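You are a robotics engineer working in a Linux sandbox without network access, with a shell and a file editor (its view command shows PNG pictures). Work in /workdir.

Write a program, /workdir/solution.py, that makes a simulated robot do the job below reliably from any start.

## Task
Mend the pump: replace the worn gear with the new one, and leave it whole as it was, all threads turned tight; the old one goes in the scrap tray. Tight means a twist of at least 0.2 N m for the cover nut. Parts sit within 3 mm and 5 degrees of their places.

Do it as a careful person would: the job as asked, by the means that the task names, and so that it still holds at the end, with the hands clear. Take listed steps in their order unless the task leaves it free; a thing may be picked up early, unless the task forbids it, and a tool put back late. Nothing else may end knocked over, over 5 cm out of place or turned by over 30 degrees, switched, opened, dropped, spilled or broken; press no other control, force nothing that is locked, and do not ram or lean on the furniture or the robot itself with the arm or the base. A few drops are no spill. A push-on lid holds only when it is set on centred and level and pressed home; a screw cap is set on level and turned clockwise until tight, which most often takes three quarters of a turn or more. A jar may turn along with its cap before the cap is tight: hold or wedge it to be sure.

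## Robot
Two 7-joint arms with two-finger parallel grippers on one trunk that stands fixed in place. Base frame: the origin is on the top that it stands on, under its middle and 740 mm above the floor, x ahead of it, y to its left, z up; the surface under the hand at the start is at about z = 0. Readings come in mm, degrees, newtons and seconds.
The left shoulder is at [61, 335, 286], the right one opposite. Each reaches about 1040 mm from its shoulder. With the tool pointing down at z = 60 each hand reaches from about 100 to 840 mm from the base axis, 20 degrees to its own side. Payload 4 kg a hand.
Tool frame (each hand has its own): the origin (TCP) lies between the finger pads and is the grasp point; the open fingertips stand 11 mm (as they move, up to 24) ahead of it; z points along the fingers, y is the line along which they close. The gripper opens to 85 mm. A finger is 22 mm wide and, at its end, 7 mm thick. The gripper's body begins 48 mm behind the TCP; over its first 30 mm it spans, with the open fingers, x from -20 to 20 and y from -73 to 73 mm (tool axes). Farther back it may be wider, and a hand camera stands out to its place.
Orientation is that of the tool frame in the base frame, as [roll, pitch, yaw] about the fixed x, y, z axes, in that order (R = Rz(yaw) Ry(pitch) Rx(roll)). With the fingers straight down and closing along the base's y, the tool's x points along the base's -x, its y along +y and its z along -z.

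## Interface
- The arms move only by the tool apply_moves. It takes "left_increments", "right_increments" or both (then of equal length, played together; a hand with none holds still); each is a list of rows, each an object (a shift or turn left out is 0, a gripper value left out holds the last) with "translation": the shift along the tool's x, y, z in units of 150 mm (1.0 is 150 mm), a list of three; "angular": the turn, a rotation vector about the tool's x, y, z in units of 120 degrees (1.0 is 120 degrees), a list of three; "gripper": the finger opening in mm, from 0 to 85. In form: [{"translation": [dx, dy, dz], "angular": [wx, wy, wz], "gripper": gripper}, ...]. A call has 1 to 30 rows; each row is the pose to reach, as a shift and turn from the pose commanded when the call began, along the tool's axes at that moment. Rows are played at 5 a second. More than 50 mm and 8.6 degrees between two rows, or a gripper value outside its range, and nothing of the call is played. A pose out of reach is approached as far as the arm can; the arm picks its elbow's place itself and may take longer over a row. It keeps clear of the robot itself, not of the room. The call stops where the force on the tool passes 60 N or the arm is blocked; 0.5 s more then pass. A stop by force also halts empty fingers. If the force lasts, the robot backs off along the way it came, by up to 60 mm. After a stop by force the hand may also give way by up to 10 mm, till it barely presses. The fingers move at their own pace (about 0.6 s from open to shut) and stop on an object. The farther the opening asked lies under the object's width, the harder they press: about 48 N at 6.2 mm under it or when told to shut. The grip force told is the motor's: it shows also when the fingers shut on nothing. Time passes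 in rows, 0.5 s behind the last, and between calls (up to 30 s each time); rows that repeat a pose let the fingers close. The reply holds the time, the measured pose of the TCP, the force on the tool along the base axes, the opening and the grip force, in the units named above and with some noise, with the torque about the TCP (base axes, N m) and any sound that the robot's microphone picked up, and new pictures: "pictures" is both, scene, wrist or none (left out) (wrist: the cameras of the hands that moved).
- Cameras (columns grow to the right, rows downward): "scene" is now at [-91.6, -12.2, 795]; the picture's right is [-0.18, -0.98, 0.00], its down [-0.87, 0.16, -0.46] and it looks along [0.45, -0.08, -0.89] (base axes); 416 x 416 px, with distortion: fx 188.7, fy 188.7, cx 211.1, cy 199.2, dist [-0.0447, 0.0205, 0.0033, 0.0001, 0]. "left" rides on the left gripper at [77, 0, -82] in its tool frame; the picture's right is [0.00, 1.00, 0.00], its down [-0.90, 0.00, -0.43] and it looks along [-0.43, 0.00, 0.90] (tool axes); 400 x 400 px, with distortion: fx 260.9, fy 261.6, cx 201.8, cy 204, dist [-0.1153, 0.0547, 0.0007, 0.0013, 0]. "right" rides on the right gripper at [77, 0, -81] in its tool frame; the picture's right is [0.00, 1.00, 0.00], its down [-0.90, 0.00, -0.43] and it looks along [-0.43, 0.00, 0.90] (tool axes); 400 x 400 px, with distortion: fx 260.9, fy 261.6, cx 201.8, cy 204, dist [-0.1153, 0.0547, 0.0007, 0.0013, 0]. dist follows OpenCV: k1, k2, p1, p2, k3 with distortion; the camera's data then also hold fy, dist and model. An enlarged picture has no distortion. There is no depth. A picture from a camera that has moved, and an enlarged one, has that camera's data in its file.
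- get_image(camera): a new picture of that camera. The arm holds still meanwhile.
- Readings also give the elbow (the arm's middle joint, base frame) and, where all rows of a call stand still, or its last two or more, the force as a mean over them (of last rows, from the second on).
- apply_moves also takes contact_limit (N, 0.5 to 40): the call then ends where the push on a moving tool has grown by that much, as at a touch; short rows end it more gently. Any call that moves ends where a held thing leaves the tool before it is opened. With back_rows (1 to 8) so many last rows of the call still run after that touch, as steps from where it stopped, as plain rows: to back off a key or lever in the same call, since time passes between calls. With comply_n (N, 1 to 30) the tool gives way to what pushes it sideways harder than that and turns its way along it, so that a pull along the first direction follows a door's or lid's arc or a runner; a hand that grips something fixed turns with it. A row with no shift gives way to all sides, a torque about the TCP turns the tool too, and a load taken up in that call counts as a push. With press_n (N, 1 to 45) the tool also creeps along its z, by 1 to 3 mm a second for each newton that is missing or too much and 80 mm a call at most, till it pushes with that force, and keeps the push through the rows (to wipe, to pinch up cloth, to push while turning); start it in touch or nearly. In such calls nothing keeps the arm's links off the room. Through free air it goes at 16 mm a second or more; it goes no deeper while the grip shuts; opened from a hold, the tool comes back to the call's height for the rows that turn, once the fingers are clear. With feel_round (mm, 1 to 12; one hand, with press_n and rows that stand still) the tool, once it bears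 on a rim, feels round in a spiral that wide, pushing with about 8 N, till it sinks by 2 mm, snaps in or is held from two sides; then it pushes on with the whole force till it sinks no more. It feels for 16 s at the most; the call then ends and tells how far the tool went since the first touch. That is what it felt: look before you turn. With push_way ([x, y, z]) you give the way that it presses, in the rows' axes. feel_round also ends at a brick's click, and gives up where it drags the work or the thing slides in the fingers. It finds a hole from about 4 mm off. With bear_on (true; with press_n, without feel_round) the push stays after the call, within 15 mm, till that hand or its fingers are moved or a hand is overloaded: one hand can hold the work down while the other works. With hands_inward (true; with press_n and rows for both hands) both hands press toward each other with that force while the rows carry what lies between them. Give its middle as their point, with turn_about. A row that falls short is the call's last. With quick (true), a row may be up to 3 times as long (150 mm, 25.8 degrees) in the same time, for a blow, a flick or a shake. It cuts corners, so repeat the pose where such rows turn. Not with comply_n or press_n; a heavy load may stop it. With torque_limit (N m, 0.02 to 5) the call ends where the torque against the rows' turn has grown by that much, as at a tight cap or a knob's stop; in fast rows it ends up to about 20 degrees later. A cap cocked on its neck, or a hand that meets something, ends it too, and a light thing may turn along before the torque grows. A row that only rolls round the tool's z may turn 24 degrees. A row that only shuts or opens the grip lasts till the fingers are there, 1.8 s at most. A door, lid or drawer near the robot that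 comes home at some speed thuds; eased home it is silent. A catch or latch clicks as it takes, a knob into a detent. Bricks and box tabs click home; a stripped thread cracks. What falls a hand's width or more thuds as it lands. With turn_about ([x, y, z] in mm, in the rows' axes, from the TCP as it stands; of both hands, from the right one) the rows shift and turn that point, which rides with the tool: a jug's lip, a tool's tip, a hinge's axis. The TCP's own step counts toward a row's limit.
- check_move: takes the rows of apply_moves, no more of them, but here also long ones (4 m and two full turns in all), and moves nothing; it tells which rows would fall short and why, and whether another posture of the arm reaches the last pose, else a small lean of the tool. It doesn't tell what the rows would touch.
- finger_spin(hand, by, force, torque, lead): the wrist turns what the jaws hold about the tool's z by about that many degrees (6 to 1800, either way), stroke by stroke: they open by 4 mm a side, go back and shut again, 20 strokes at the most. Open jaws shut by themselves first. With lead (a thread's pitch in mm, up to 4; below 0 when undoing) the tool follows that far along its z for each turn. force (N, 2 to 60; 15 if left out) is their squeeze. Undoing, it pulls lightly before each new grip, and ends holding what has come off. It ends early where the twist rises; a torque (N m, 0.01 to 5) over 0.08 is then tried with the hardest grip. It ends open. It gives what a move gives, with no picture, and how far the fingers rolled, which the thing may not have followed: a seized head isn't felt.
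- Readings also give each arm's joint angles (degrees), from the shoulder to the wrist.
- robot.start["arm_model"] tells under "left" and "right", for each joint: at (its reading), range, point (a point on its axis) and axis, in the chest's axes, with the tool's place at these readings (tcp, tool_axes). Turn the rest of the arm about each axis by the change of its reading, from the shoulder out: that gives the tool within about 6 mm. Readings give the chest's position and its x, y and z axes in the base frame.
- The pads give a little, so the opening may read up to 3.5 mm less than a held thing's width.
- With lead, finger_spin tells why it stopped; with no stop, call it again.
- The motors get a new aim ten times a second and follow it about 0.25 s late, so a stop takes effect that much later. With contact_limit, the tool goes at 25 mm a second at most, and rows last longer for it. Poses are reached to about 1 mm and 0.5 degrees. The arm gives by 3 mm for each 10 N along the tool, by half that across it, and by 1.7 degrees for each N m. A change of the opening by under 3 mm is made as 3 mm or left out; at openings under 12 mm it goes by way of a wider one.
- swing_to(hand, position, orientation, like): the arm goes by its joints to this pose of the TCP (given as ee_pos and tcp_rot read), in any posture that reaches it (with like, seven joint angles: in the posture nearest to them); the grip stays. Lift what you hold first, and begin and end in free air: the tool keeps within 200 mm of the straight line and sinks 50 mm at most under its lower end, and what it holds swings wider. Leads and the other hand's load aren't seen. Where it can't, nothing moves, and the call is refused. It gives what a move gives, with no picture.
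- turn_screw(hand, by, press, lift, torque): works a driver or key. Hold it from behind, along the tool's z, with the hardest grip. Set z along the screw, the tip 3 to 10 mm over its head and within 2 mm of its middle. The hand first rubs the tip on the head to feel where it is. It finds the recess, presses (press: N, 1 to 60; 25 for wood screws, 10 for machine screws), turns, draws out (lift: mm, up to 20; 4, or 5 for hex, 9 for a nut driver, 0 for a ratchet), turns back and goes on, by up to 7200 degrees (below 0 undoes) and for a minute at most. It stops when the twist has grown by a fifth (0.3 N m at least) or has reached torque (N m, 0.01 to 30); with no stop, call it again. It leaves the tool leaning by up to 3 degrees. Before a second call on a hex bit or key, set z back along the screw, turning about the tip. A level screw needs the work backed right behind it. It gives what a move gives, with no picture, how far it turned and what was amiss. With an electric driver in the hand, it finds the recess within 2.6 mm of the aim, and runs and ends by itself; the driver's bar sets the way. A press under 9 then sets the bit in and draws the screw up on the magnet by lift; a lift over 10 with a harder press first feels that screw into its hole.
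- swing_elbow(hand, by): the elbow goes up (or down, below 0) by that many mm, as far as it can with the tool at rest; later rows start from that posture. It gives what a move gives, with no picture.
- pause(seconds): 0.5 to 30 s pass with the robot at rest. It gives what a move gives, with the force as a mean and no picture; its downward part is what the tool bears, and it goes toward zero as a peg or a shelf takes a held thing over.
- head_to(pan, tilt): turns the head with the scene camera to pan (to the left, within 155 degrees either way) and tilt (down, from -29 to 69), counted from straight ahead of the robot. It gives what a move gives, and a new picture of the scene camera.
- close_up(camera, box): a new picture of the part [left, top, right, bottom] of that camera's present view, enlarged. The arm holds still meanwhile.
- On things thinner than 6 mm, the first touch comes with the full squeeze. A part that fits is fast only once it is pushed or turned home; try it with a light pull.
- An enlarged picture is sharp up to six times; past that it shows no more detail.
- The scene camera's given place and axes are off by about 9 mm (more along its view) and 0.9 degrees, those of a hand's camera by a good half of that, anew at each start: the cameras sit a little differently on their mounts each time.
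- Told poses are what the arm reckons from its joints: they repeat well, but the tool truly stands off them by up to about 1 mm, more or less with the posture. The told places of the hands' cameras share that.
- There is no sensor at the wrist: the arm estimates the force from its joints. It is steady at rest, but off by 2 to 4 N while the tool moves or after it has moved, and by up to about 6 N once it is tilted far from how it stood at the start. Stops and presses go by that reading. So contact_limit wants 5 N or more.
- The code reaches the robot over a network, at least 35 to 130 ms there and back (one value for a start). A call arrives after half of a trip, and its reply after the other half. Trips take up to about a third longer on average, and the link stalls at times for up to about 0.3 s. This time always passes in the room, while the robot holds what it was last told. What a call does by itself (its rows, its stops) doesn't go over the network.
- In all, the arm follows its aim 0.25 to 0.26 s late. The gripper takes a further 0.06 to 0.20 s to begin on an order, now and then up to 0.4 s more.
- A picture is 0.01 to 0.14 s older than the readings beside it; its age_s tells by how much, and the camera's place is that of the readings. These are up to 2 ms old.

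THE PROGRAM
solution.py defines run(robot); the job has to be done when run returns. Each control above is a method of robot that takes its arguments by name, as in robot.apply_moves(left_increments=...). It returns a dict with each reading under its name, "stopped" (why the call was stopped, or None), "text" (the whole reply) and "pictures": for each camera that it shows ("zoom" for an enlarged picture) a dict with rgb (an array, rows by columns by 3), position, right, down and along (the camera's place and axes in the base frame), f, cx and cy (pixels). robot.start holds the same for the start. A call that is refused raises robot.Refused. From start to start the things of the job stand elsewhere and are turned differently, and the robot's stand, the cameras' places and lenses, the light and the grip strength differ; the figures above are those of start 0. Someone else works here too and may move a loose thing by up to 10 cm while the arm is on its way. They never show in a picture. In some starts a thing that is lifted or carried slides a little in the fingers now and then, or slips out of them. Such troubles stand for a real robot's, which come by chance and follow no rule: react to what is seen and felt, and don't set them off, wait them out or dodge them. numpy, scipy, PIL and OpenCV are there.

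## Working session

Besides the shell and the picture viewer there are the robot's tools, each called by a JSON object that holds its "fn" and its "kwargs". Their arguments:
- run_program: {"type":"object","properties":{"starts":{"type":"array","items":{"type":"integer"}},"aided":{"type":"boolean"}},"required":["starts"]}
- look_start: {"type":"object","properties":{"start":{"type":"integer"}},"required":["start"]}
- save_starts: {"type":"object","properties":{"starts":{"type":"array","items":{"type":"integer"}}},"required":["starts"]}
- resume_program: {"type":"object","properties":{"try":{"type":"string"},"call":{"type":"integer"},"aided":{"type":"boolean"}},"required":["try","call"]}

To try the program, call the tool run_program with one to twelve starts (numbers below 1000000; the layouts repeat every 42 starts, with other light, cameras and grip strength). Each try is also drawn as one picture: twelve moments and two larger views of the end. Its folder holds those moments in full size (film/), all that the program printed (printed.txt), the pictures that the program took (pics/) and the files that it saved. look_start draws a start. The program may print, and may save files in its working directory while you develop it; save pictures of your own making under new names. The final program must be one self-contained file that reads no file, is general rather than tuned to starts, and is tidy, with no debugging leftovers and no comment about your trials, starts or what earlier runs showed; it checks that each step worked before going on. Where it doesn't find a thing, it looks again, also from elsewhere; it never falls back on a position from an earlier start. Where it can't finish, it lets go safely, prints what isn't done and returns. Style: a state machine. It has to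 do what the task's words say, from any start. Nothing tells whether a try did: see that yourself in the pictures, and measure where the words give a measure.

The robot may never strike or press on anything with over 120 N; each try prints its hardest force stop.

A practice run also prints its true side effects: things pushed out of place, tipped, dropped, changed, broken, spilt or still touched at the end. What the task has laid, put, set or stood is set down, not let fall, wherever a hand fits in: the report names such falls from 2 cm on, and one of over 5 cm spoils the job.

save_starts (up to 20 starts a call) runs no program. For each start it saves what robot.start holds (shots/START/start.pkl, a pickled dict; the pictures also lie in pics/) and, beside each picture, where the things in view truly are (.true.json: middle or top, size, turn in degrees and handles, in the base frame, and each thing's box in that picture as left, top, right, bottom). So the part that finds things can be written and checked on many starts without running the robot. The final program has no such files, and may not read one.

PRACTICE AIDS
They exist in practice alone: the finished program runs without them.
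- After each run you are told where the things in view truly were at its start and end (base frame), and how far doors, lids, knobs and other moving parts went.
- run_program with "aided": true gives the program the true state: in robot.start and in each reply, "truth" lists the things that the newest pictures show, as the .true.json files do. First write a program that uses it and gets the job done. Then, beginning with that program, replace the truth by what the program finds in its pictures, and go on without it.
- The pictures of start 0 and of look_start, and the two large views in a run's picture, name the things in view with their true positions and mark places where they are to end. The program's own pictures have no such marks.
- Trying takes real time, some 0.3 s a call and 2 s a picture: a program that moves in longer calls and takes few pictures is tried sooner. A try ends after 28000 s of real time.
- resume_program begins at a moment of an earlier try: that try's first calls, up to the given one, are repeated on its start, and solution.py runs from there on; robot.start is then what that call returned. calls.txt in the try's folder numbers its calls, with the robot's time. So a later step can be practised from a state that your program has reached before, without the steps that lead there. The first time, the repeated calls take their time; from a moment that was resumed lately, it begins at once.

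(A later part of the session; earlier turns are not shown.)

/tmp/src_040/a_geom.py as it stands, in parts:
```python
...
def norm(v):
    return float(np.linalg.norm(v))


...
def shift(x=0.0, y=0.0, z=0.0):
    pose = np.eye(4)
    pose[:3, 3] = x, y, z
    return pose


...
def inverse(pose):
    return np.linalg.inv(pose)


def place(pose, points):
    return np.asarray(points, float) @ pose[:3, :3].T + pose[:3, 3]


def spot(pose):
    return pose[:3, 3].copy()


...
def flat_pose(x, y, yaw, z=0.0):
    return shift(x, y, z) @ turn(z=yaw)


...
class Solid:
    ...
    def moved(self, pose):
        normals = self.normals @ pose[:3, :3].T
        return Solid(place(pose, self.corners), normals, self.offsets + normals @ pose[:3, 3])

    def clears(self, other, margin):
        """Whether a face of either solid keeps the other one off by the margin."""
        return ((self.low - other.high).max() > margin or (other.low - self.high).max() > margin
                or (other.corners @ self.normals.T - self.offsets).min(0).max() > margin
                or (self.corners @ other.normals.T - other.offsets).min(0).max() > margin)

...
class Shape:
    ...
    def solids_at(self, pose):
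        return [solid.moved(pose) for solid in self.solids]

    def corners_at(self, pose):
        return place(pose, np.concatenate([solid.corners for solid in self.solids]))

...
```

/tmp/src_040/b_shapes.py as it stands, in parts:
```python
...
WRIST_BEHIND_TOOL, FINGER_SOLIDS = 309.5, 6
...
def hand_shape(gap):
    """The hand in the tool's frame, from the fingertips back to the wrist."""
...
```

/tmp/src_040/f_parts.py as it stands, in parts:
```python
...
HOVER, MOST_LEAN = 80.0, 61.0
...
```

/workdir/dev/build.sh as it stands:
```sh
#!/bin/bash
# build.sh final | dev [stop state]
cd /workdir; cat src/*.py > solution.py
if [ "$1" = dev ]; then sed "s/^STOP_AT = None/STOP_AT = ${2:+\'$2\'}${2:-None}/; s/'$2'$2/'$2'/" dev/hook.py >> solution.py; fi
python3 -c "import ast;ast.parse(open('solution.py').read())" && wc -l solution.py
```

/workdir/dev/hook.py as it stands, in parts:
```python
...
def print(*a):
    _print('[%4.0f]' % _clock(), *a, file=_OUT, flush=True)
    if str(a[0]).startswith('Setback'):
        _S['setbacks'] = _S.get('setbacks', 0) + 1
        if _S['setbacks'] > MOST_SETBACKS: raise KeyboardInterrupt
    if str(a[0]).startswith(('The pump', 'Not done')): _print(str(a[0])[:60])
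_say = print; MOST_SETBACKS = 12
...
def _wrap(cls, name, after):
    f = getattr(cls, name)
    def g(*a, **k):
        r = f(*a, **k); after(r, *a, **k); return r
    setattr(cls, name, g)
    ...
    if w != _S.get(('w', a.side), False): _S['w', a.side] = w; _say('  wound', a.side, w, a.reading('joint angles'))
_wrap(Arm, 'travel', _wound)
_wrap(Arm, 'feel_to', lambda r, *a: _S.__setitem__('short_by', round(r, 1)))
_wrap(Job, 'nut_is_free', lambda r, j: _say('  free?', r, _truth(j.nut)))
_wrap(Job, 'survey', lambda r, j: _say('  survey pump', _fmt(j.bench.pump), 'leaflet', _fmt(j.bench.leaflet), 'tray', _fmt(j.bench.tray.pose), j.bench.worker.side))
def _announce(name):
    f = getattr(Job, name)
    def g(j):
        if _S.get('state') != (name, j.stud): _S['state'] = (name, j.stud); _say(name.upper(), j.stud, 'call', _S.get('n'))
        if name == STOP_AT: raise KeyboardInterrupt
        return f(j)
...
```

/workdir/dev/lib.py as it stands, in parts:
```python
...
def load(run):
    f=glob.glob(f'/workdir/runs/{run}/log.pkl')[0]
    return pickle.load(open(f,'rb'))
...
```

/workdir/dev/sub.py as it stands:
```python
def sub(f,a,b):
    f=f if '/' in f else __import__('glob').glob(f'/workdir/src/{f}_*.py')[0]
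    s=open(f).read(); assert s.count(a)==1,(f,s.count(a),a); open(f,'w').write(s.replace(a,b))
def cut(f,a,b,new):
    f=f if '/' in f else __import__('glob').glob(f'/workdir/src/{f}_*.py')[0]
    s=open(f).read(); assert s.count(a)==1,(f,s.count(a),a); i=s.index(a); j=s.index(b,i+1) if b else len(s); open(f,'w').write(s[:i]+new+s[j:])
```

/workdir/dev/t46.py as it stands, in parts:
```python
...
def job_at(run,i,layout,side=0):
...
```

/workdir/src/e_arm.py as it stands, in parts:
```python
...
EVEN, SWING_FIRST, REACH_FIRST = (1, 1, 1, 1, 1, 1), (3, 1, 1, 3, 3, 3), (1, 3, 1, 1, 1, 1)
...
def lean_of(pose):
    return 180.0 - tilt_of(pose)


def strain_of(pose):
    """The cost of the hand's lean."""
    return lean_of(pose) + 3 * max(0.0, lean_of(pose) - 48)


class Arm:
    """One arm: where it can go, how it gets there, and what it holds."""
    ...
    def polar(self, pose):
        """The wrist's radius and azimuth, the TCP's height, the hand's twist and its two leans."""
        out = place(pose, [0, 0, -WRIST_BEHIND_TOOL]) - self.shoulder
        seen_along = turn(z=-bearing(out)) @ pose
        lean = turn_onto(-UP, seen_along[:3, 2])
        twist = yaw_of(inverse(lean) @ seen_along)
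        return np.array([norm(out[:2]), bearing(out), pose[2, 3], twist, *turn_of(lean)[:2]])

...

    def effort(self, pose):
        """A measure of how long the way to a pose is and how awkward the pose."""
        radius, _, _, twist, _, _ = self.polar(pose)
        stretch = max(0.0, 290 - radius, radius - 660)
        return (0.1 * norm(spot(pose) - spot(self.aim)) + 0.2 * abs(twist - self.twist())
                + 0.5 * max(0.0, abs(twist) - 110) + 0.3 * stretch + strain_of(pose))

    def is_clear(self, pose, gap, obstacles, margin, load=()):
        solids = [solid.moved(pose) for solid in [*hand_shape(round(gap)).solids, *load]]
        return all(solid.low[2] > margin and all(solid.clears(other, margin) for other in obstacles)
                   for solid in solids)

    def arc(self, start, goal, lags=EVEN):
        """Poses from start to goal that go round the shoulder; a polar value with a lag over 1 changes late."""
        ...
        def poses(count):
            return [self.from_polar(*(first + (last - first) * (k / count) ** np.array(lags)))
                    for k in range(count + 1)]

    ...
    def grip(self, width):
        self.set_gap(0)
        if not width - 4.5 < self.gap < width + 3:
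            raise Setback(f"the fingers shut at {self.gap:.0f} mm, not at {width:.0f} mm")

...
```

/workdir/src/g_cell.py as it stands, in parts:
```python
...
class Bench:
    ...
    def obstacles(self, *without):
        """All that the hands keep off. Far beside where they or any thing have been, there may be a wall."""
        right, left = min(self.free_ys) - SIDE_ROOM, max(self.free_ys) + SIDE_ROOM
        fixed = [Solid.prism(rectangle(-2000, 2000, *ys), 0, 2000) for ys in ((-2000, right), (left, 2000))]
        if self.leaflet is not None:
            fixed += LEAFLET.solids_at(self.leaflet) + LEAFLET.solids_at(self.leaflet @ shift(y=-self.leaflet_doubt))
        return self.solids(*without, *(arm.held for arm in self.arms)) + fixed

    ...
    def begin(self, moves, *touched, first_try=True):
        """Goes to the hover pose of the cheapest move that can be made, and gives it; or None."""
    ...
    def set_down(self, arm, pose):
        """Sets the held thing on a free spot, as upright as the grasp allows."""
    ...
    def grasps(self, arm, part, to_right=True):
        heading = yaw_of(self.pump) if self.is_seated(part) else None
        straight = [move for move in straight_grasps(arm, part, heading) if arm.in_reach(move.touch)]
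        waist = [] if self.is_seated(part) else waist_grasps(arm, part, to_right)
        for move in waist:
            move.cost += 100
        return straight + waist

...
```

```bash
cd /workdir; cat > dev/t47.py <<'E'
__name__='x'
exec(open('/workdir/dev/t46.py').read())
for run,i in (('044_start2717',54),('044_start2759',71)):
    L,j,b,arm=job_at(run,i,29)
    touch=arm.aim@shift(z=HOVER); g=b.new_gear; arm.held,arm.hold,arm.held_width=g,inverse(touch)@g.pose,35
    b.link.readings['left_finger_gap']=35
    arm.aim=shift(z=55)@touch; print('start',spot(arm.aim),arm.polar(arm.aim),'wrist',place(arm.aim,[0,0,-309.5]))
    seen=[]; b.begin=lambda moves: seen.extend(moves)
    try: b.set_down(arm,flat_pose(302.5,-59.5,-90))
    except Setback: pass
    obs=b.obstacles(); load=g.kind.body.solids_at(arm.hold); names={id(p):f'post{k}' for k,p in enumerate(b.posts)}
    def clearance(p,o): return max(m for m in range(-30,40,2) if m==-30 or all(s.moved(p).clears(o,m) for s in hand_shape(35).solids))
    print(' start clearance',[clearance(arm.aim,o) for o in b.posts])
    for mv in sorted(seen,key=lambda m:m.cost)[:3]:
        print(' goal',arm.polar(mv.hover).round(),round(mv.cost))
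        for lags in (EVEN,SWING_FIRST,REACH_FIRST):
            ps=arm.arc(arm.aim,mv.hover,lags)
            print('    ',lags,[[clearance(p,o) for p in ps[:14]] for o in (b.posts[0],b.posts[2])])
E
python3 dev/t47.py
```

```text
start [ 30.92 206.28  84.03] [ 263.29 -120.79   84.03  -15.28    7.4    27.42] wrist [-74.77 103.82 356.28]
 start clearance [38, 38, 32]
 goal [605. -62.  84. -12.   6.  28.] 68
     (1, 1, 1, 1, 1, 1) [[38, 38, 38, 38, 38, 38, 38, 38, 38, 38, 38, 38, 38, 38], [8, -18, -30, -30, -30, -30, -30, -28, -8, 20, 38, 38, 38, 38]]
     (3, 1, 1, 3, 3, 3) [[38, 38, 38, 38, 38, 38, 38, 38, 38, 38, 38, 38, 38, 38], [22, 14, 4, -6, -12, -20, -28, -30, -30, -30, -30, -30, -30, -30]]
     (1, 3, 1, 1, 1, 1) [[38, 38, 38, 38, 38, 38, 38, 38, 38, 38, 38, 38, 38, 38], [28, 24, 22, 18, 14, 10, 6, 2, -2, -6, -12, -16, -18, -26]]
 goal [587. -67.  84. -27.  13.  25.] 69
     (1, 1, 1, 1, 1, 1) [[38, 38, 38, 38, 38, 38, 38, 38, 38, 38, 38, 38, 38, 38], [8, -18, -30, -30, -30, -30, -30, -16, 8, 38, 38, 38, 38, 38]]
     (3, 1, 1, 3, 3, 3) [[38, 38, 38, 38, 38, 38, 38, 38, 38, 38, 38, 38, 38, 38], [24, 14, 6, -4, -12, -18, -26, -30, -30, -30, -30, -30, -30, -30]]
     (1, 3, 1, 1, 1, 1) [[38, 38, 38, 38, 38, 38, 38, 38, 38, 38, 38, 38, 38, 38], [28, 24, 20, 16, 12, 8, 2, -2, -8, -14, -22, -26, -30, -30]]
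 goal [609. -57.  84.   3.  -2.  28.] 71
     (1, 1, 1, 1, 1, 1) [[38, 38, 38, 38, 38, 38, 38, 38, 38, 38, 38, 38, 38, 38], [6, -20, -30, -30, -30, -30, -30, -30, -8, 24, 38, 38, 38, 38]]
     (3, 1, 1, 3, 3, 3) [[38, 38, 38, 38, 38, 38, 38, 38, 38, 38, 38, 38, 38, 38], [22, 12, 2, -8, -16, -24, -30, -30, -30, -30, -30, -30, -30, -30]]
     (1, 3, 1, 1, 1, 1) [[38, 38, 38, 38, 38, 38, 38, 38, 38, 38, 38, 38, 38, 38], [28, 26, 22, 20, 16, 14, 10, 8, 4, 0, -4, -6, -8, -10]]Traceback (most recent call last):
  File "/workdir/dev/t47.py", line 4, in <module>
    L,j,b,arm=job_at(run,i,29)
              ~~~~~~^^^^^^^^^^
  File "<string>", line 4, in job_at
TypeError: 'list' object is not callable
```

```bash
cd /workdir; cat > dev/t48.py <<'E'
__name__='x'
exec(open('/workdir/dev/t46.py').read())
import multiprocessing as mp
_eff=Arm.effort; _load=load; _L=load('044_start2717'); load=lambda r:_L
def case(a):
    global SWING_FIRST,REACH_FIRST
    x,y,pen,bend=a
    Arm.effort=lambda s,p: _eff(s,p)+pen*max(0.0,80-place(p,[0,0,-WRIST_BEHIND_TOOL])[0])
    SWING_FIRST,REACH_FIRST=((3,1,1,3,3,3),(1,3,1,1,1,1)) if bend else (EVEN,EVEN)
    L,j,b,arm=job_at('044_start2717',52,29); g=b.new_gear; g.pose=flat_pose(x,y,8); g.sure=True
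    b.make_room=lambda *a: None; b.unwind=lambda a: False
    mv=b.begin(b.grasps(arm,g),g)
    if mv is None: return 'none'
    arm.held,arm.hold,arm.held_width=g,inverse(mv.touch)@g.pose,mv.grip.width; b.link.readings['left_finger_gap']=mv.grip.width
    arm.aim=shift(z=55)@mv.touch; arm.trail=[]; b.lower=lambda m: None; b.check=lambda *a: True
    try: b.set_down(arm,flat_pose(302.5,-59.5,-90))
    except Setback: return 'stuck'
    return 'lean%2.0f az%4.0f h%3.0f'%(lean_of(mv.touch),arm.polar(mv.touch)[1],max((p@arm.hold)[2,3] for p in arm.trail))
P=[(34,208),(82,230),(61,223),(118,126),(96,185),(-17,150),(0,220),(30,120),(-40,240),(60,150),(125,58),(100,0)]
V=[(0,0),(0,1),(1,0),(1,1)]
with mp.get_context('fork').Pool(8) as pool: r=pool.map(case,[(*p,*v) for p in P for v in V])
print(V)
for k,p in enumerate(P): print('%-12s'%(p,),' | '.join('%-20s'%s for s in r[4*k:4*k+4]))
E
nproc; sed -i "s/^__name__='x'/_n=__name__; __name__='x'/; s/^import multiprocessing as mp/import multiprocessing as mp; __name__=_n/" dev/t48.py; time python3 dev/t48.py
```

```text
2
[(0, 0), (0, 1), (1, 0), (1, 1)]
(34, 208)    lean28 az-121 h362   | lean28 az-121 h362   | lean28 az -81 h 55   | lean28 az -81 h 55  
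(82, 230)    lean28 az -80 h 55   | lean28 az -80 h 55   | lean28 az -80 h 55   | lean28 az -80 h 55  
(61, 223)    lean36 az -73 h 55   | lean36 az -73 h 55   | lean36 az -73 h 55   | lean36 az -73 h 55  
(118, 126)   lean12 az -76 h 55   | lean12 az -76 h 55   | lean12 az -76 h 55   | lean12 az -76 h 55  
(96, 185)    lean20 az -79 h 55   | lean20 az -79 h 55   | lean20 az -79 h 55   | lean20 az -79 h 55  
(-17, 150)   lean28 az -77 h362   | lean28 az -77 h 55   | lean28 az -77 h362   | lean28 az -77 h 55  
(0, 220)     lean36 az -74 h 55   | lean36 az -74 h 55   | lean36 az -74 h 55   | lean36 az -74 h 55  
(30, 120)    lean28 az -63 h 55   | lean28 az -63 h 55   | lean28 az -63 h 55   | lean28 az -63 h 55  
(-40, 240)   lean44 az -78 h364   | lean44 az -78 h 55   | lean44 az -78 h364   | lean44 az -78 h 55  
(60, 150)    lean20 az -80 h 55   | lean20 az -80 h 55   | lean20 az -80 h 55   | lean20 az -80 h 55  
(125, 58)    lean 0 az -77 h 55   | lean 0 az -77 h 55   | lean 0 az -77 h 55   | lean 0 az -77 h 55  
(100, 0)     lean 0 az -82 h 55   | lean 0 az -82 h 55   | lean 0 az -82 h 55   | lean 0 az -82 h 55  
real	1m1.097s
user	1m56.199s
sys	0m0.409s
```

```bash
cd /workdir; python3 - <<'E'
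exec(open('dev/sub.py').read())
cut('e','''    def effort(self, pose):''','''    def is_clear(self''','''    def effort(self, pose):
        """A measure of how long the way to a pose is and how awkward the pose, as with the wrist behind the mast."""
        radius, _, _, twist, _, _ = self.polar(pose)
        stretch = max(0.0, 290 - radius, radius - 660)
        behind = max(0.0, 80 - place(pose, [0, 0, -WRIST_BEHIND_TOOL])[0])
        return (0.1 * norm(spot(pose) - spot(self.aim)) + 0.2 * abs(twist - self.twist())
                + 0.5 * max(0.0, abs(twist) - 110) + 0.3 * stretch + behind + strain_of(pose))

''')
sub('dev/hook.py',"_wrap(Arm, 'travel', _wound)","""_wrap(Arm, 'travel', _wound)
_tr = Arm.travel
def _travel(a, poses, gap=None):
    if a.held and poses:
        h = max(a.held.kind.body.corners_at(p @ a.hold)[:, 2].min() for p in poses)
        if h > 112: _say('  HIGH', a.held.kind.name, round(h), spot(a.aim), spot(poses[-1]))
    return _tr(a, poses, gap)
Arm.travel = _travel""")
E
awk 'length>120' src/*.py; dev/build.sh dev; python3 -c "print([l+42*70 for l in (29,10,22,5,39,17,25,37,18,9,41)])"
```

```text
2338 solution.py
[2969, 2950, 2962, 2945, 2979, 2957, 2965, 2977, 2958, 2949, 2981]
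```

{"fn": "run_program", "kwargs": {"starts": [2717,2969,2950,2962,2945,2979,2957,2965,2977,2958,2949,2981]}}

```text
start 2717: the program ran to its end; ended at 901 s after 560 calls; force stops 0; side effects: none; picture: runs/045_start2717/film.png
truly, at the start (base frame, mm): new gear middle [34.0, 209.0, 22.0], turned 43.0 degrees; pump cover middle [213.0, -210.0, 62.0], turned -90.0 degrees; cover nut middle [213.0, -164.0, 73.0], turned -90.0 degrees; cover nut middle [213.0, -256.0, 73.0], turned -90.0 degrees; leaflet middle [581.0, -236.0, 133.0], turned -78.0 degrees; scrap tray middle [203.0, -550.0, 15.0], turned -90.0 degrees
truly, at the end (base frame, mm): pump cover middle [213.0, -211.0, 62.0], turned -90.0 degrees; cover nut middle [213.0, -164.0, 73.0], turned 55.0 degrees; cover nut middle [213.0, -256.0, 73.0], turned 66.0 degrees; worn gear middle [202.0, -549.0, 23.0], turned -100.0 degrees; scrap tray top [203.0, -551.0, 4.0], turned -90.0 degrees; scrap tray middle [203.0, -551.0, 15.0], turned -90.0 degrees; gear holder middle [178.0, 120.0, 9.0], turned -90.0 degrees; leaflet middle [581.0, -236.0, 133.0], turned -78.0 degrees
The pump is mended.
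('inspect', 0) setbacks 2

start 2969: the program ran to its end; ended at 749 s after 424 calls; force stops 0; side effects: none; picture: runs/045_start2969/film.png
truly, at the start (base frame, mm): new gear middle [34.0, 209.0, 22.0], turned 43.0 degrees; pump cover middle [213.0, -210.0, 62.0], turned -90.0 degrees; cover nut middle [213.0, -164.0, 73.0], turned -90.0 degrees; cover nut middle [213.0, -256.0, 73.0], turned -90.0 degrees; scrap tray middle [203.0, -550.0, 15.0], turned -90.0 degrees; leaflet middle [581.0, -236.0, 133.0], turned -78.0 degrees
truly, at the end (base frame, mm): pump cover middle [213.0, -210.0, 62.0], turned -91.0 degrees; cover nut middle [213.0, -164.0, 73.0], turned 52.0 degrees; cover nut middle [213.0, -256.0, 73.0], turned 34.0 degrees; worn gear middle [202.0, -545.0, 23.0], turned -100.0 degrees; scrap tray top [203.0, -550.0, 4.0], turned -90.0 degrees; scrap tray middle [203.0, -550.0, 15.0], turned -90.0 degrees; gear holder middle [178.0, 120.0, 9.0], turned -90.0 degrees
The pump is mended.
('inspect', 0) setbacks 0

start 2950: the program ran to its end; ended at 723 s after 418 calls; force stops 0; side effects: none; picture: runs/045_start2950/film.png
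truly, at the start (base frame, mm): new gear middle [82.0, 230.0, 22.0], turned -52.0 degrees; pump cover middle [213.0, -110.0, 62.0], turned -90.0 degrees; cover nut middle [213.0, -64.0, 73.0], turned -90.0 degrees; cover nut middle [213.0, -156.0, 73.0], turned -90.0 degrees; leaflet middle [587.0, 7.0, 133.0], turned -88.0 degrees; scrap tray middle [203.0, -450.0, 15.0], turned -90.0 degrees
truly, at the end (base frame, mm): pump cover middle [213.0, -111.0, 62.0], turned -90.0 degrees; cover nut middle [213.0, -64.0, 73.0], turned 55.0 degrees; cover nut middle [213.0, -156.0, 73.0], turned 34.0 degrees; worn gear middle [203.0, -444.0, 23.0], turned -103.0 degrees; scrap tray top [203.0, -451.0, 4.0], turned -90.0 degrees; gear holder middle [178.0, 220.0, 9.0], turned -90.0 degrees; leaflet middle [587.0, 7.0, 133.0], turned -88.0 degrees
The pump is mended.
('inspect', 0) setbacks 0

start 2962: the program ran to its end; ended at 697 s after 415 calls; force stops 0; side effects: none; picture: runs/045_start2962/film.png
truly, at the start (base frame, mm): new gear middle [61.0, 223.0, 22.0], turned -68.0 degrees; pump cover middle [213.0, -110.0, 62.0], turned -90.0 degrees; cover nut middle [213.0, -64.0, 73.0], turned -90.0 degrees; cover nut middle [213.0, -156.0, 73.0], turned -90.0 degrees; leaflet middle [495.0, -213.0, 133.0], turned -91.0 degrees; scrap tray middle [203.0, -450.0, 15.0], turned -90.0 degrees
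truly, at the end (base frame, mm): pump cover middle [213.0, -111.0, 62.0], turned -90.0 degrees; cover nut middle [213.0, -64.0, 73.0], turned 54.0 degrees; cover nut middle [213.0, -156.0, 73.0], turned 35.0 degrees; worn gear middle [209.0, -445.0, 23.0], turned -83.0 degrees; scrap tray top [203.0, -452.0, 4.0], turned -90.0 degrees; leaflet middle [495.0, -213.0, 133.0], turned -91.0 degrees; scrap tray middle [203.0, -452.0, 15.0], turned -90.0 degrees; gear holder middle [178.0, 220.0, 9.0], turned -90.0 degrees
The pump is mended.
('inspect', 0) setbacks 0

start 2945: the program ran to its end; ended at 838 s after 543 calls; force stops 0; side effects: none; picture: runs/045_start2945/film.png
truly, at the start (base frame, mm): new gear middle [96.0, -200.0, 22.0], turned -29.0 degrees; pump cover middle [510.0, -87.0, 62.0], turned 0.0 degrees; cover nut middle [464.0, -87.0, 73.0], turned 0.0 degrees; cover nut middle [556.0, -87.0, 73.0], turned 0.0 degrees; scrap tray top [850.0, -97.0, 4.0], turned 0.0 degrees; leaflet middle [463.0, 214.0, 133.0], turned -1.0 degrees; gear holder middle [180.0, -122.0, 9.0], turned 0.0 degrees
truly, at the end (base frame, mm): pump cover middle [511.0, -87.0, 62.0], turned 0.0 degrees; cover nut middle [464.0, -87.0, 73.0], turned 8.0 degrees; cover nut middle [556.0, -87.0, 73.0], turned 141.0 degrees; scrap tray top [851.0, -97.0, 4.0], turned 0.0 degrees; leaflet middle [463.0, 214.0, 133.0], turned -1.0 degrees; gear holder middle [180.0, -122.0, 9.0], turned 0.0 degrees
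The pump is mended.
('inspect', 0) setbacks 3

start 2979: the program ran to its end; ended at 745 s after 429 calls; force stops 0; side effects: none; picture: runs/045_start2979/film.png
truly, at the start (base frame, mm): new gear middle [77.0, -212.0, 22.0], turned -35.0 degrees; pump cover middle [510.0, -87.0, 62.0], turned 0.0 degrees; cover nut middle [464.0, -87.0, 73.0], turned 0.0 degrees; cover nut middle [556.0, -87.0, 73.0], turned 0.0 degrees; scrap tray top [850.0, -97.0, 4.0], turned 0.0 degrees; leaflet middle [415.0, 249.0, 133.0], turned -11.0 degrees; long roller middle [770.0, -327.0, 23.0], turned -8.0 degrees
truly, at the end (base frame, mm): pump cover middle [511.0, -88.0, 62.0], turned 0.0 degrees; cover nut middle [464.0, -87.0, 73.0], turned 146.0 degrees; cover nut middle [556.0, -87.0, 73.0], turned 106.0 degrees; scrap tray top [851.0, -97.0, 4.0], turned 0.0 degrees; leaflet middle [415.0, 249.0, 133.0], turned -11.0 degrees; gear holder middle [180.0, -122.0, 9.0], turned 0.0 degrees
The pump is mended.
('inspect', 0) setbacks 1

start 2957: the program ran to its end; ended at 712 s after 435 calls; force stops 0; side effects: none; picture: runs/045_start2957/film.png
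truly, at the start (base frame, mm): new gear middle [86.0, 191.0, 22.0], turned 75.0 degrees; pump cover middle [213.0, 40.0, 62.0], turned -90.0 degrees; cover nut middle [213.0, 86.0, 73.0], turned -90.0 degrees; cover nut middle [213.0, -6.0, 73.0], turned -90.0 degrees; scrap tray top [203.0, -300.0, 4.0], turned -90.0 degrees; leaflet middle [567.0, 127.0, 133.0], turned -90.0 degrees; scrap tray middle [203.0, -300.0, 15.0], turned -90.0 degrees
truly, at the end (base frame, mm): pump cover middle [213.0, 40.0, 62.0], turned -90.0 degrees; cover nut middle [213.0, 86.0, 73.0], turned 77.0 degrees; cover nut middle [213.0, -6.0, 73.0], turned 50.0 degrees; worn gear middle [207.0, -292.0, 23.0], turned -117.0 degrees; scrap tray top [203.0, -300.0, 4.0], turned -90.0 degrees; leaflet middle [567.0, 127.0, 133.0], turned -90.0 degrees; scrap tray middle [203.0, -300.0, 15.0], turned -90.0 degrees; long roller middle [-27.0, -220.0, 23.0], turned -98.0 degrees
The pump is mended.
('inspect', 0) setbacks 1

start 2965: the program ran to its end; ended at 695 s after 384 calls; force stops 0; side effects: none; picture: runs/045_start2965/film.png
truly, at the start (base frame, mm): new gear middle [96.0, 185.0, 22.0], turned -136.0 degrees; pump cover middle [263.0, 140.0, 62.0], turned -90.0 degrees; cover nut middle [263.0, 186.0, 73.0], turned -90.0 degrees; cover nut middle [263.0, 94.0, 73.0], turned -90.0 degrees; scrap tray top [253.0, -200.0, 4.0], turned -90.0 degrees; leaflet middle [625.0, 263.0, 133.0], turned -83.0 degrees; scrap tray middle [253.0, -200.0, 15.0], turned -90.0 degrees; gear holder middle [228.0, 470.0, 9.0], turned -90.0 degrees
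truly, at the end (base frame, mm): pump cover middle [263.0, 141.0, 62.0], turned -90.0 degrees; cover nut middle [263.0, 186.0, 73.0], turned 48.0 degrees; cover nut middle [263.0, 94.0, 73.0], turned 73.0 degrees; worn gear middle [250.0, -201.0, 26.0], turned -68.0 degrees; scrap tray top [253.0, -200.0, 4.0], turned -90.0 degrees; leaflet middle [625.0, 263.0, 133.0], turned -83.0 degrees; long roller middle [23.0, -120.0, 23.0], turned -98.0 degrees; scrap tray middle [253.0, -200.0, 15.0], turned -90.0 degrees
The pump is mended.
('inspect', 0) setbacks 0

start 2977: the program ran to its end; ended at 687 s after 395 calls; force stops 0; side effects: none; picture: runs/045_start2977/film.png
truly, at the start (base frame, mm): new gear middle [103.0, 188.0, 22.0], turned -81.0 degrees; pump cover middle [263.0, 140.0, 62.0], turned -90.0 degrees; cover nut middle [263.0, 186.0, 73.0], turned -90.0 degrees; cover nut middle [263.0, 94.0, 73.0], turned -90.0 degrees; scrap tray top [253.0, -200.0, 4.0], turned -90.0 degrees; leaflet middle [542.0, 106.0, 133.0], turned -106.0 degrees; gear holder middle [228.0, 470.0, 9.0], turned -90.0 degrees; scrap tray middle [253.0, -200.0, 15.0], turned -90.0 degrees
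truly, at the end (base frame, mm): pump cover middle [264.0, 140.0, 62.0], turned -90.0 degrees; cover nut middle [263.0, 186.0, 73.0], turned 54.0 degrees; cover nut middle [263.0, 94.0, 73.0], turned 77.0 degrees; worn gear middle [250.0, -201.0, 26.0], turned -90.0 degrees; scrap tray top [253.0, -200.0, 4.0], turned -90.0 degrees; leaflet middle [542.0, 106.0, 133.0], turned -106.0 degrees; scrap tray middle [253.0, -200.0, 15.0], turned -90.0 degrees; long roller middle [23.0, -120.0, 23.0], turned -98.0 degrees; gear holder middle [228.0, 470.0, 9.0], turned -90.0 degrees
The pump is mended.
('inspect', 0) setbacks 1

start 2958: the program ran to its end; ended at 703 s after 389 calls; force stops 0; side effects: none; picture: runs/045_start2958/film.png
truly, at the start (base frame, mm): new gear middle [125.0, 58.0, 22.0], turned -60.0 degrees; pump cover middle [213.0, 40.0, 62.0], turned -90.0 degrees; cover nut middle [213.0, 86.0, 73.0], turned -90.0 degrees; cover nut middle [213.0, -6.0, 73.0], turned -90.0 degrees; scrap tray top [203.0, -300.0, 4.0], turned -90.0 degrees; leaflet middle [534.0, -36.0, 133.0], turned -93.0 degrees; scrap tray middle [203.0, -300.0, 15.0], turned -90.0 degrees; gear holder middle [178.0, 370.0, 9.0], turned -90.0 degrees
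truly, at the end (base frame, mm): pump cover middle [214.0, 40.0, 62.0], turned -90.0 degrees; cover nut middle [213.0, 86.0, 73.0], turned 54.0 degrees; cover nut middle [213.0, -6.0, 73.0], turned -12.0 degrees; worn gear middle [211.0, -299.0, 23.0], turned -107.0 degrees; scrap tray top [203.0, -300.0, 4.0], turned -90.0 degrees; leaflet middle [534.0, -36.0, 133.0], turned -93.0 degrees; scrap tray middle [203.0, -300.0, 15.0], turned -90.0 degrees; long roller middle [-27.0, -220.0, 23.0], turned -98.0 degrees
The pump is mended.
('inspect', 0) setbacks 0

start 2949: the program ran to its end; ended at 716 s after 409 calls; force stops 0; side effects: none; picture: runs/045_start2949/film.png
truly, at the start (base frame, mm): new gear middle [339.0, -258.0, 22.0], turned 179.0 degrees; pump cover middle [510.0, -87.0, 62.0], turned 0.0 degrees; cover nut middle [464.0, -87.0, 73.0], turned 0.0 degrees; cover nut middle [556.0, -87.0, 73.0], turned 0.0 degrees; scrap tray top [850.0, -97.0, 4.0], turned 0.0 degrees; leaflet middle [528.0, 173.0, 133.0], turned -8.0 degrees; gear holder middle [180.0, -122.0, 9.0], turned 0.0 degrees
truly, at the end (base frame, mm): new gear middle [526.0, -87.0, 47.0], turned -162.0 degrees; pump cover middle [511.0, -87.0, 62.0], turned 0.0 degrees; cover nut middle [464.0, -87.0, 73.0], turned -120.0 degrees; cover nut middle [556.0, -87.0, 73.0], turned 122.0 degrees; scrap tray top [853.0, -96.0, 4.0], turned 0.0 degrees; leaflet middle [528.0, 173.0, 133.0], turned -8.0 degrees; gear holder middle [180.0, -122.0, 9.0], turned 0.0 degrees
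The pump is mended.
('inspect', 0) setbacks 1

start 2981: the program ran to its end; ended at 764 s after 465 calls; force stops 0; side effects: none; picture: runs/045_start2981/film.png
truly, at the start (base frame, mm): new gear middle [203.0, 281.0, 16.0], turned 155.0 degrees; pump cover middle [263.0, 140.0, 62.0], turned -90.0 degrees; cover nut middle [263.0, 186.0, 73.0], turned -90.0 degrees; cover nut middle [263.0, 94.0, 73.0], turned -90.0 degrees; scrap tray top [253.0, -200.0, 4.0], turned -90.0 degrees; leaflet middle [575.0, 87.0, 133.0], turned -107.0 degrees; gear holder middle [228.0, 470.0, 9.0], turned -90.0 degrees; scrap tray middle [253.0, -200.0, 15.0], turned -90.0 degrees
truly, at the end (base frame, mm): pump cover middle [263.0, 141.0, 62.0], turned -90.0 degrees; cover nut middle [263.0, 186.0, 73.0], turned 55.0 degrees; cover nut middle [263.0, 94.0, 73.0], turned 74.0 degrees; worn gear middle [250.0, -202.0, 26.0], turned -98.0 degrees; scrap tray top [253.0, -200.0, 4.0], turned -90.0 degrees; leaflet middle [575.0, 87.0, 133.0], turned -107.0 degrees; gear holder middle [228.0, 470.0, 9.0], turned -90.0 degrees; scrap tray middle [253.0, -200.0, 15.0], turned -90.0 degrees; long roller middle [23.0, -120.0, 23.0], turned -98.0 degrees
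The pump is mended.
('inspect', 0) setbacks 1
```

```bash
cd /workdir; grep -H -E "Setback|HIGH|COME_OUT|UNWIND|heard: thud|Traceback" runs/045_*/log.txt | sed 's/runs.045_start//; s/.log.txt//' | cut -c1-190; grep -h "take new gear (" runs/045_*/log.txt | cut -c1-70
```

```text
2717:[ 169]   HIGH cover nut 136 [ 213.6 -163.5  135.9] [ 272.  -174.   167.9]
2717:[ 173] Setback while laying the cover nuts aside: the cover nut left the fingers.
2717:[ 301]   HIGH cover nut 136 [ 213.6 -255.9  135.4] [ 272.3 -146.   167.9]
2717:[ 326]   HIGH cover 127 [ 212.7 -209.2  136.7] [212.  -31.   88.1]
2717:[ 694] Setback while putting the cover nuts on: the cover nut left the fingers.
2717:[ 755]   HIGH cover nut 129 [199.1 -45.2  85.2] [ 214.1 -255.9  134.5]
2945:[ 181]   HIGH cover nut 137 [462.4 -85.8 136.2] [527.5 -23.4 169. ]
2945:[ 183]   HIGH cover nut 116 [527.4 -23.2 169. ] [448.9  19.   87.1]
2945:[ 301]   HIGH cover nut 138 [554.6 -85.7 135.1] [556.4 -24.  169. ]
2945:[ 383] Setback while putting the new gear in: the new gear left the fingers.
2945:[ 417] Setback while putting the new gear in: the fingers met something on the way to the new gear.
2945:[ 493] Setback while putting the new gear in: the fingers shut at 0 mm, not at 12 mm.
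2949:[  59]   UNWIND right [11.3, 23.9, 4.6, 69.9, 0.1, 101.1, 97.9] [ 462.1 -276.6  350.9]
2949:[ 169] Setback while undoing the cover nuts: the cover nut left the fingers.
2949:[ 316]   HIGH cover nut 138 [557.4 -87.4 135.3] [ 569.6 -258.4  169.1]
2950:[ 172]   HIGH cover nut 137 [212.8 -63.8 135.5] [ 272.3 -122.6  168.6]
2950:[ 175]   HIGH cover nut 116 [ 272.3 -122.3  168.5] [317.6 -48.8  86.8]
2950:[ 297]   HIGH cover nut 137 [ 212.9 -156.1  135.5] [ 270.9 -151.8  168.6]
2957:[ 167]   HIGH cover nut 137 [212.9  86.  136.1] [361.4  25.8 169.2]
2957:[ 171]   HIGH cover nut 117 [361.5  25.8 169.2] [317.8  99.4  87.1]
2957:[ 283]   HIGH cover nut 137 [213.2  -6.1 135.8] [361.   -6.  169.2]
2957:[ 358] Setback while putting the new gear in: the fingers shut at 0 mm, not at 12 mm.
2958:[ 164]   HIGH cover nut 138 [213.8  85.8 135.1] [362.7  25.2 169.1]
2958:[ 169]   HIGH cover nut 117 [362.9  25.1 169.2] [319.1  99.9  86.4]
2958:[ 288]   HIGH cover nut 137 [213.8  -6.6 135.3] [361.5  -6.6 169.1]
2962:[ 160]   HIGH cover nut 136 [213.4 -63.2 135.9] [ 272.7 -121.4  168.3]
2962:[ 162]   HIGH cover nut 116 [ 272.8 -121.3  168.3] [318.2 -48.7  86.8]
2962:[ 278]   HIGH cover nut 136 [ 213.2 -155.2  136. ] [ 271.3 -150.2  168.3]
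2965:[ 168]   HIGH cover nut 138 [262.8 185.3 135. ] [413.  125.7 169. ]
2965:[ 286]   HIGH cover nut 137 [262.9  93.7 135.7] [412.7 125.9 169. ]
2965:[ 310]   HIGH cover 127 [263.3 140.7 136.7] [263.4 -40.8  87.8]
2969:[ 169]   HIGH cover nut 136 [ 212.8 -164.3  135.7] [ 270.7 -162.   168.3]
2969:[ 301]   HIGH cover nut 137 [ 212.1 -256.6  135. ] [ 300.4 -221.9  168.3]
2969:[ 325]   HIGH cover 127 [ 213.6 -210.8  136.9] [212.7 -31.4  87.6]
2977:[ 172]   HIGH cover nut 137 [263.5 185.8 135.8] [413.  125.9 169.1]
2977:[ 177]   HIGH cover nut 117 [413.  126.1 169.1] [368.4 199.1  86.9]
2977:[ 289]   HIGH cover nut 137 [263.   92.9 136. ] [412.  109.6 169.1]
2977:[ 312]   HIGH cover 127 [263.6 139.5 136.3] [263.6 -41.4  87.6]
2977:[ 375] Setback while putting the new gear in: the new gear left the fingers.
2979:[ 164]   HIGH cover nut 137 [464.4 -85.8 136.3] [529.7 -23.3 169.2]
2979:[ 167]   HIGH cover nut 116 [529.6 -23.2 169.2] [450.7  18.8  87.4]
2979:[ 292]   HIGH cover nut 138 [556.5 -86.3 135.1] [558.5 -24.7 169.2]
2979:[ 407] Setback while putting the cover on: the fingers shut at 0 mm, not at 28 mm.
2981:[ 165]   HIGH cover nut 137 [263.1 186.2 136.6] [413.1 126.4 168.8]
2981:[ 284]   HIGH cover nut 137 [263.1  93.3 135.2] [413.2 125.9 168.8]
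2981:[ 306]   HIGH cover 128 [263.1 139.1 136.1] [262.2 -40.8  87.2]
2981:[ 404]   HIGH new gear 136 [354.8  -5.   62.5] [ 401.6 -166.    81. ]
2981:[ 443] Setback while putting the cover on: the fingers shut at 0 mm, not at 28 mm.
[ 395]   take new gear ('left', 'lean 28 gap 34.4') 711
[ 418]   take new gear ('left', 'lean 0 gap 12.1') 10
[ 380]   take new gear ('right', 'lean 28 gap 35.6') 785
[ 442]   take new gear ('right', 'lean 20 gap 35.9') 477
[ 471]   take new gear ('right', 'lean 36 gap 35.6') 506
[ 519]   take new gear ('right', 'lean 0 gap 11.9') 10
[ 397]   take new gear ('right', 'lean 0 gap 11.9') 10
[ 392]   take new gear ('left', 'lean 36 gap 34.3') 547
[ 409]   take new gear ('left', 'lean 0 gap 12.1') 10
[ 390]   take new gear ('right', 'lean 0 gap 36.0') 350
[ 412]   take new gear ('right', 'lean 0 gap 12.0') 10
[ 366]   take new gear ('right', 'lean 0 gap 12.0') 10
[ 372]   take new gear ('left', 'lean 28 gap 34.4') 584
[ 390]   take new gear ('left', 'lean 0 gap 12.0') 10
[ 368]   take new gear ('right', 'lean 0 gap 11.9') 10
[ 398]   take new gear ('left', 'lean 28 gap 34.6') 722
[ 418]   take new gear ('left', 'lean 0 gap 11.9') 10
[ 370]   take new gear ('right', 'lean 0 gap 12.0') 10
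[ 374]   take new gear ('right', 'lean 28 gap 34.4') 658
[ 392]   take new gear ('right', 'lean 0 gap 12.0') 10
[ 368]   take new gear ('right', 'lean 0 gap 35.5') 188
[ 404]   take new gear ('right', 'lean 44 gap 35.5') 450
[ 427]   take new gear ('right', 'lean 0 gap 12.0') 10
```

```bash
cd /workdir; dev/build.sh final; cp -r src /tmp/src_045; cp solution.py /tmp/final_046.py; python3 -c "
import random; random.seed(5); L=list(range(42))+[29,1,41,5,26,11]; random.shuffle(L)
N=[l+42*random.randrange(100,23000) for l in L]
for k in range(4): print(N[12*k:12*k+12], L[12*k:12*k+12])"
```

```text
2251 solution.py
[531605, 415414, 33861, 501310, 575216, 232628, 204709, 367269, 93854, 460945, 418928, 834209] [11, 34, 9, 40, 26, 32, 1, 21, 26, 37, 20, 5]
[810890, 8849, 824443, 937216, 469241, 95065, 430766, 493252, 425420, 665853, 962652, 438779] [38, 29, 25, 28, 17, 19, 14, 4, 2, 27, 12, 5]
[258476, 666469, 654559, 246617, 82614, 356784, 35676, 496404, 560598, 29075, 759852, 580631] [8, 13, 31, 35, 0, 36, 18, 6, 24, 11, 30, 23]
[508165, 522154, 800355, 16689, 627425, 68503, 253209, 862595, 274679, 168022, 342862, 640329] [7, 10, 3, 15, 29, 1, 33, 41, 41, 22, 16, 39]
```

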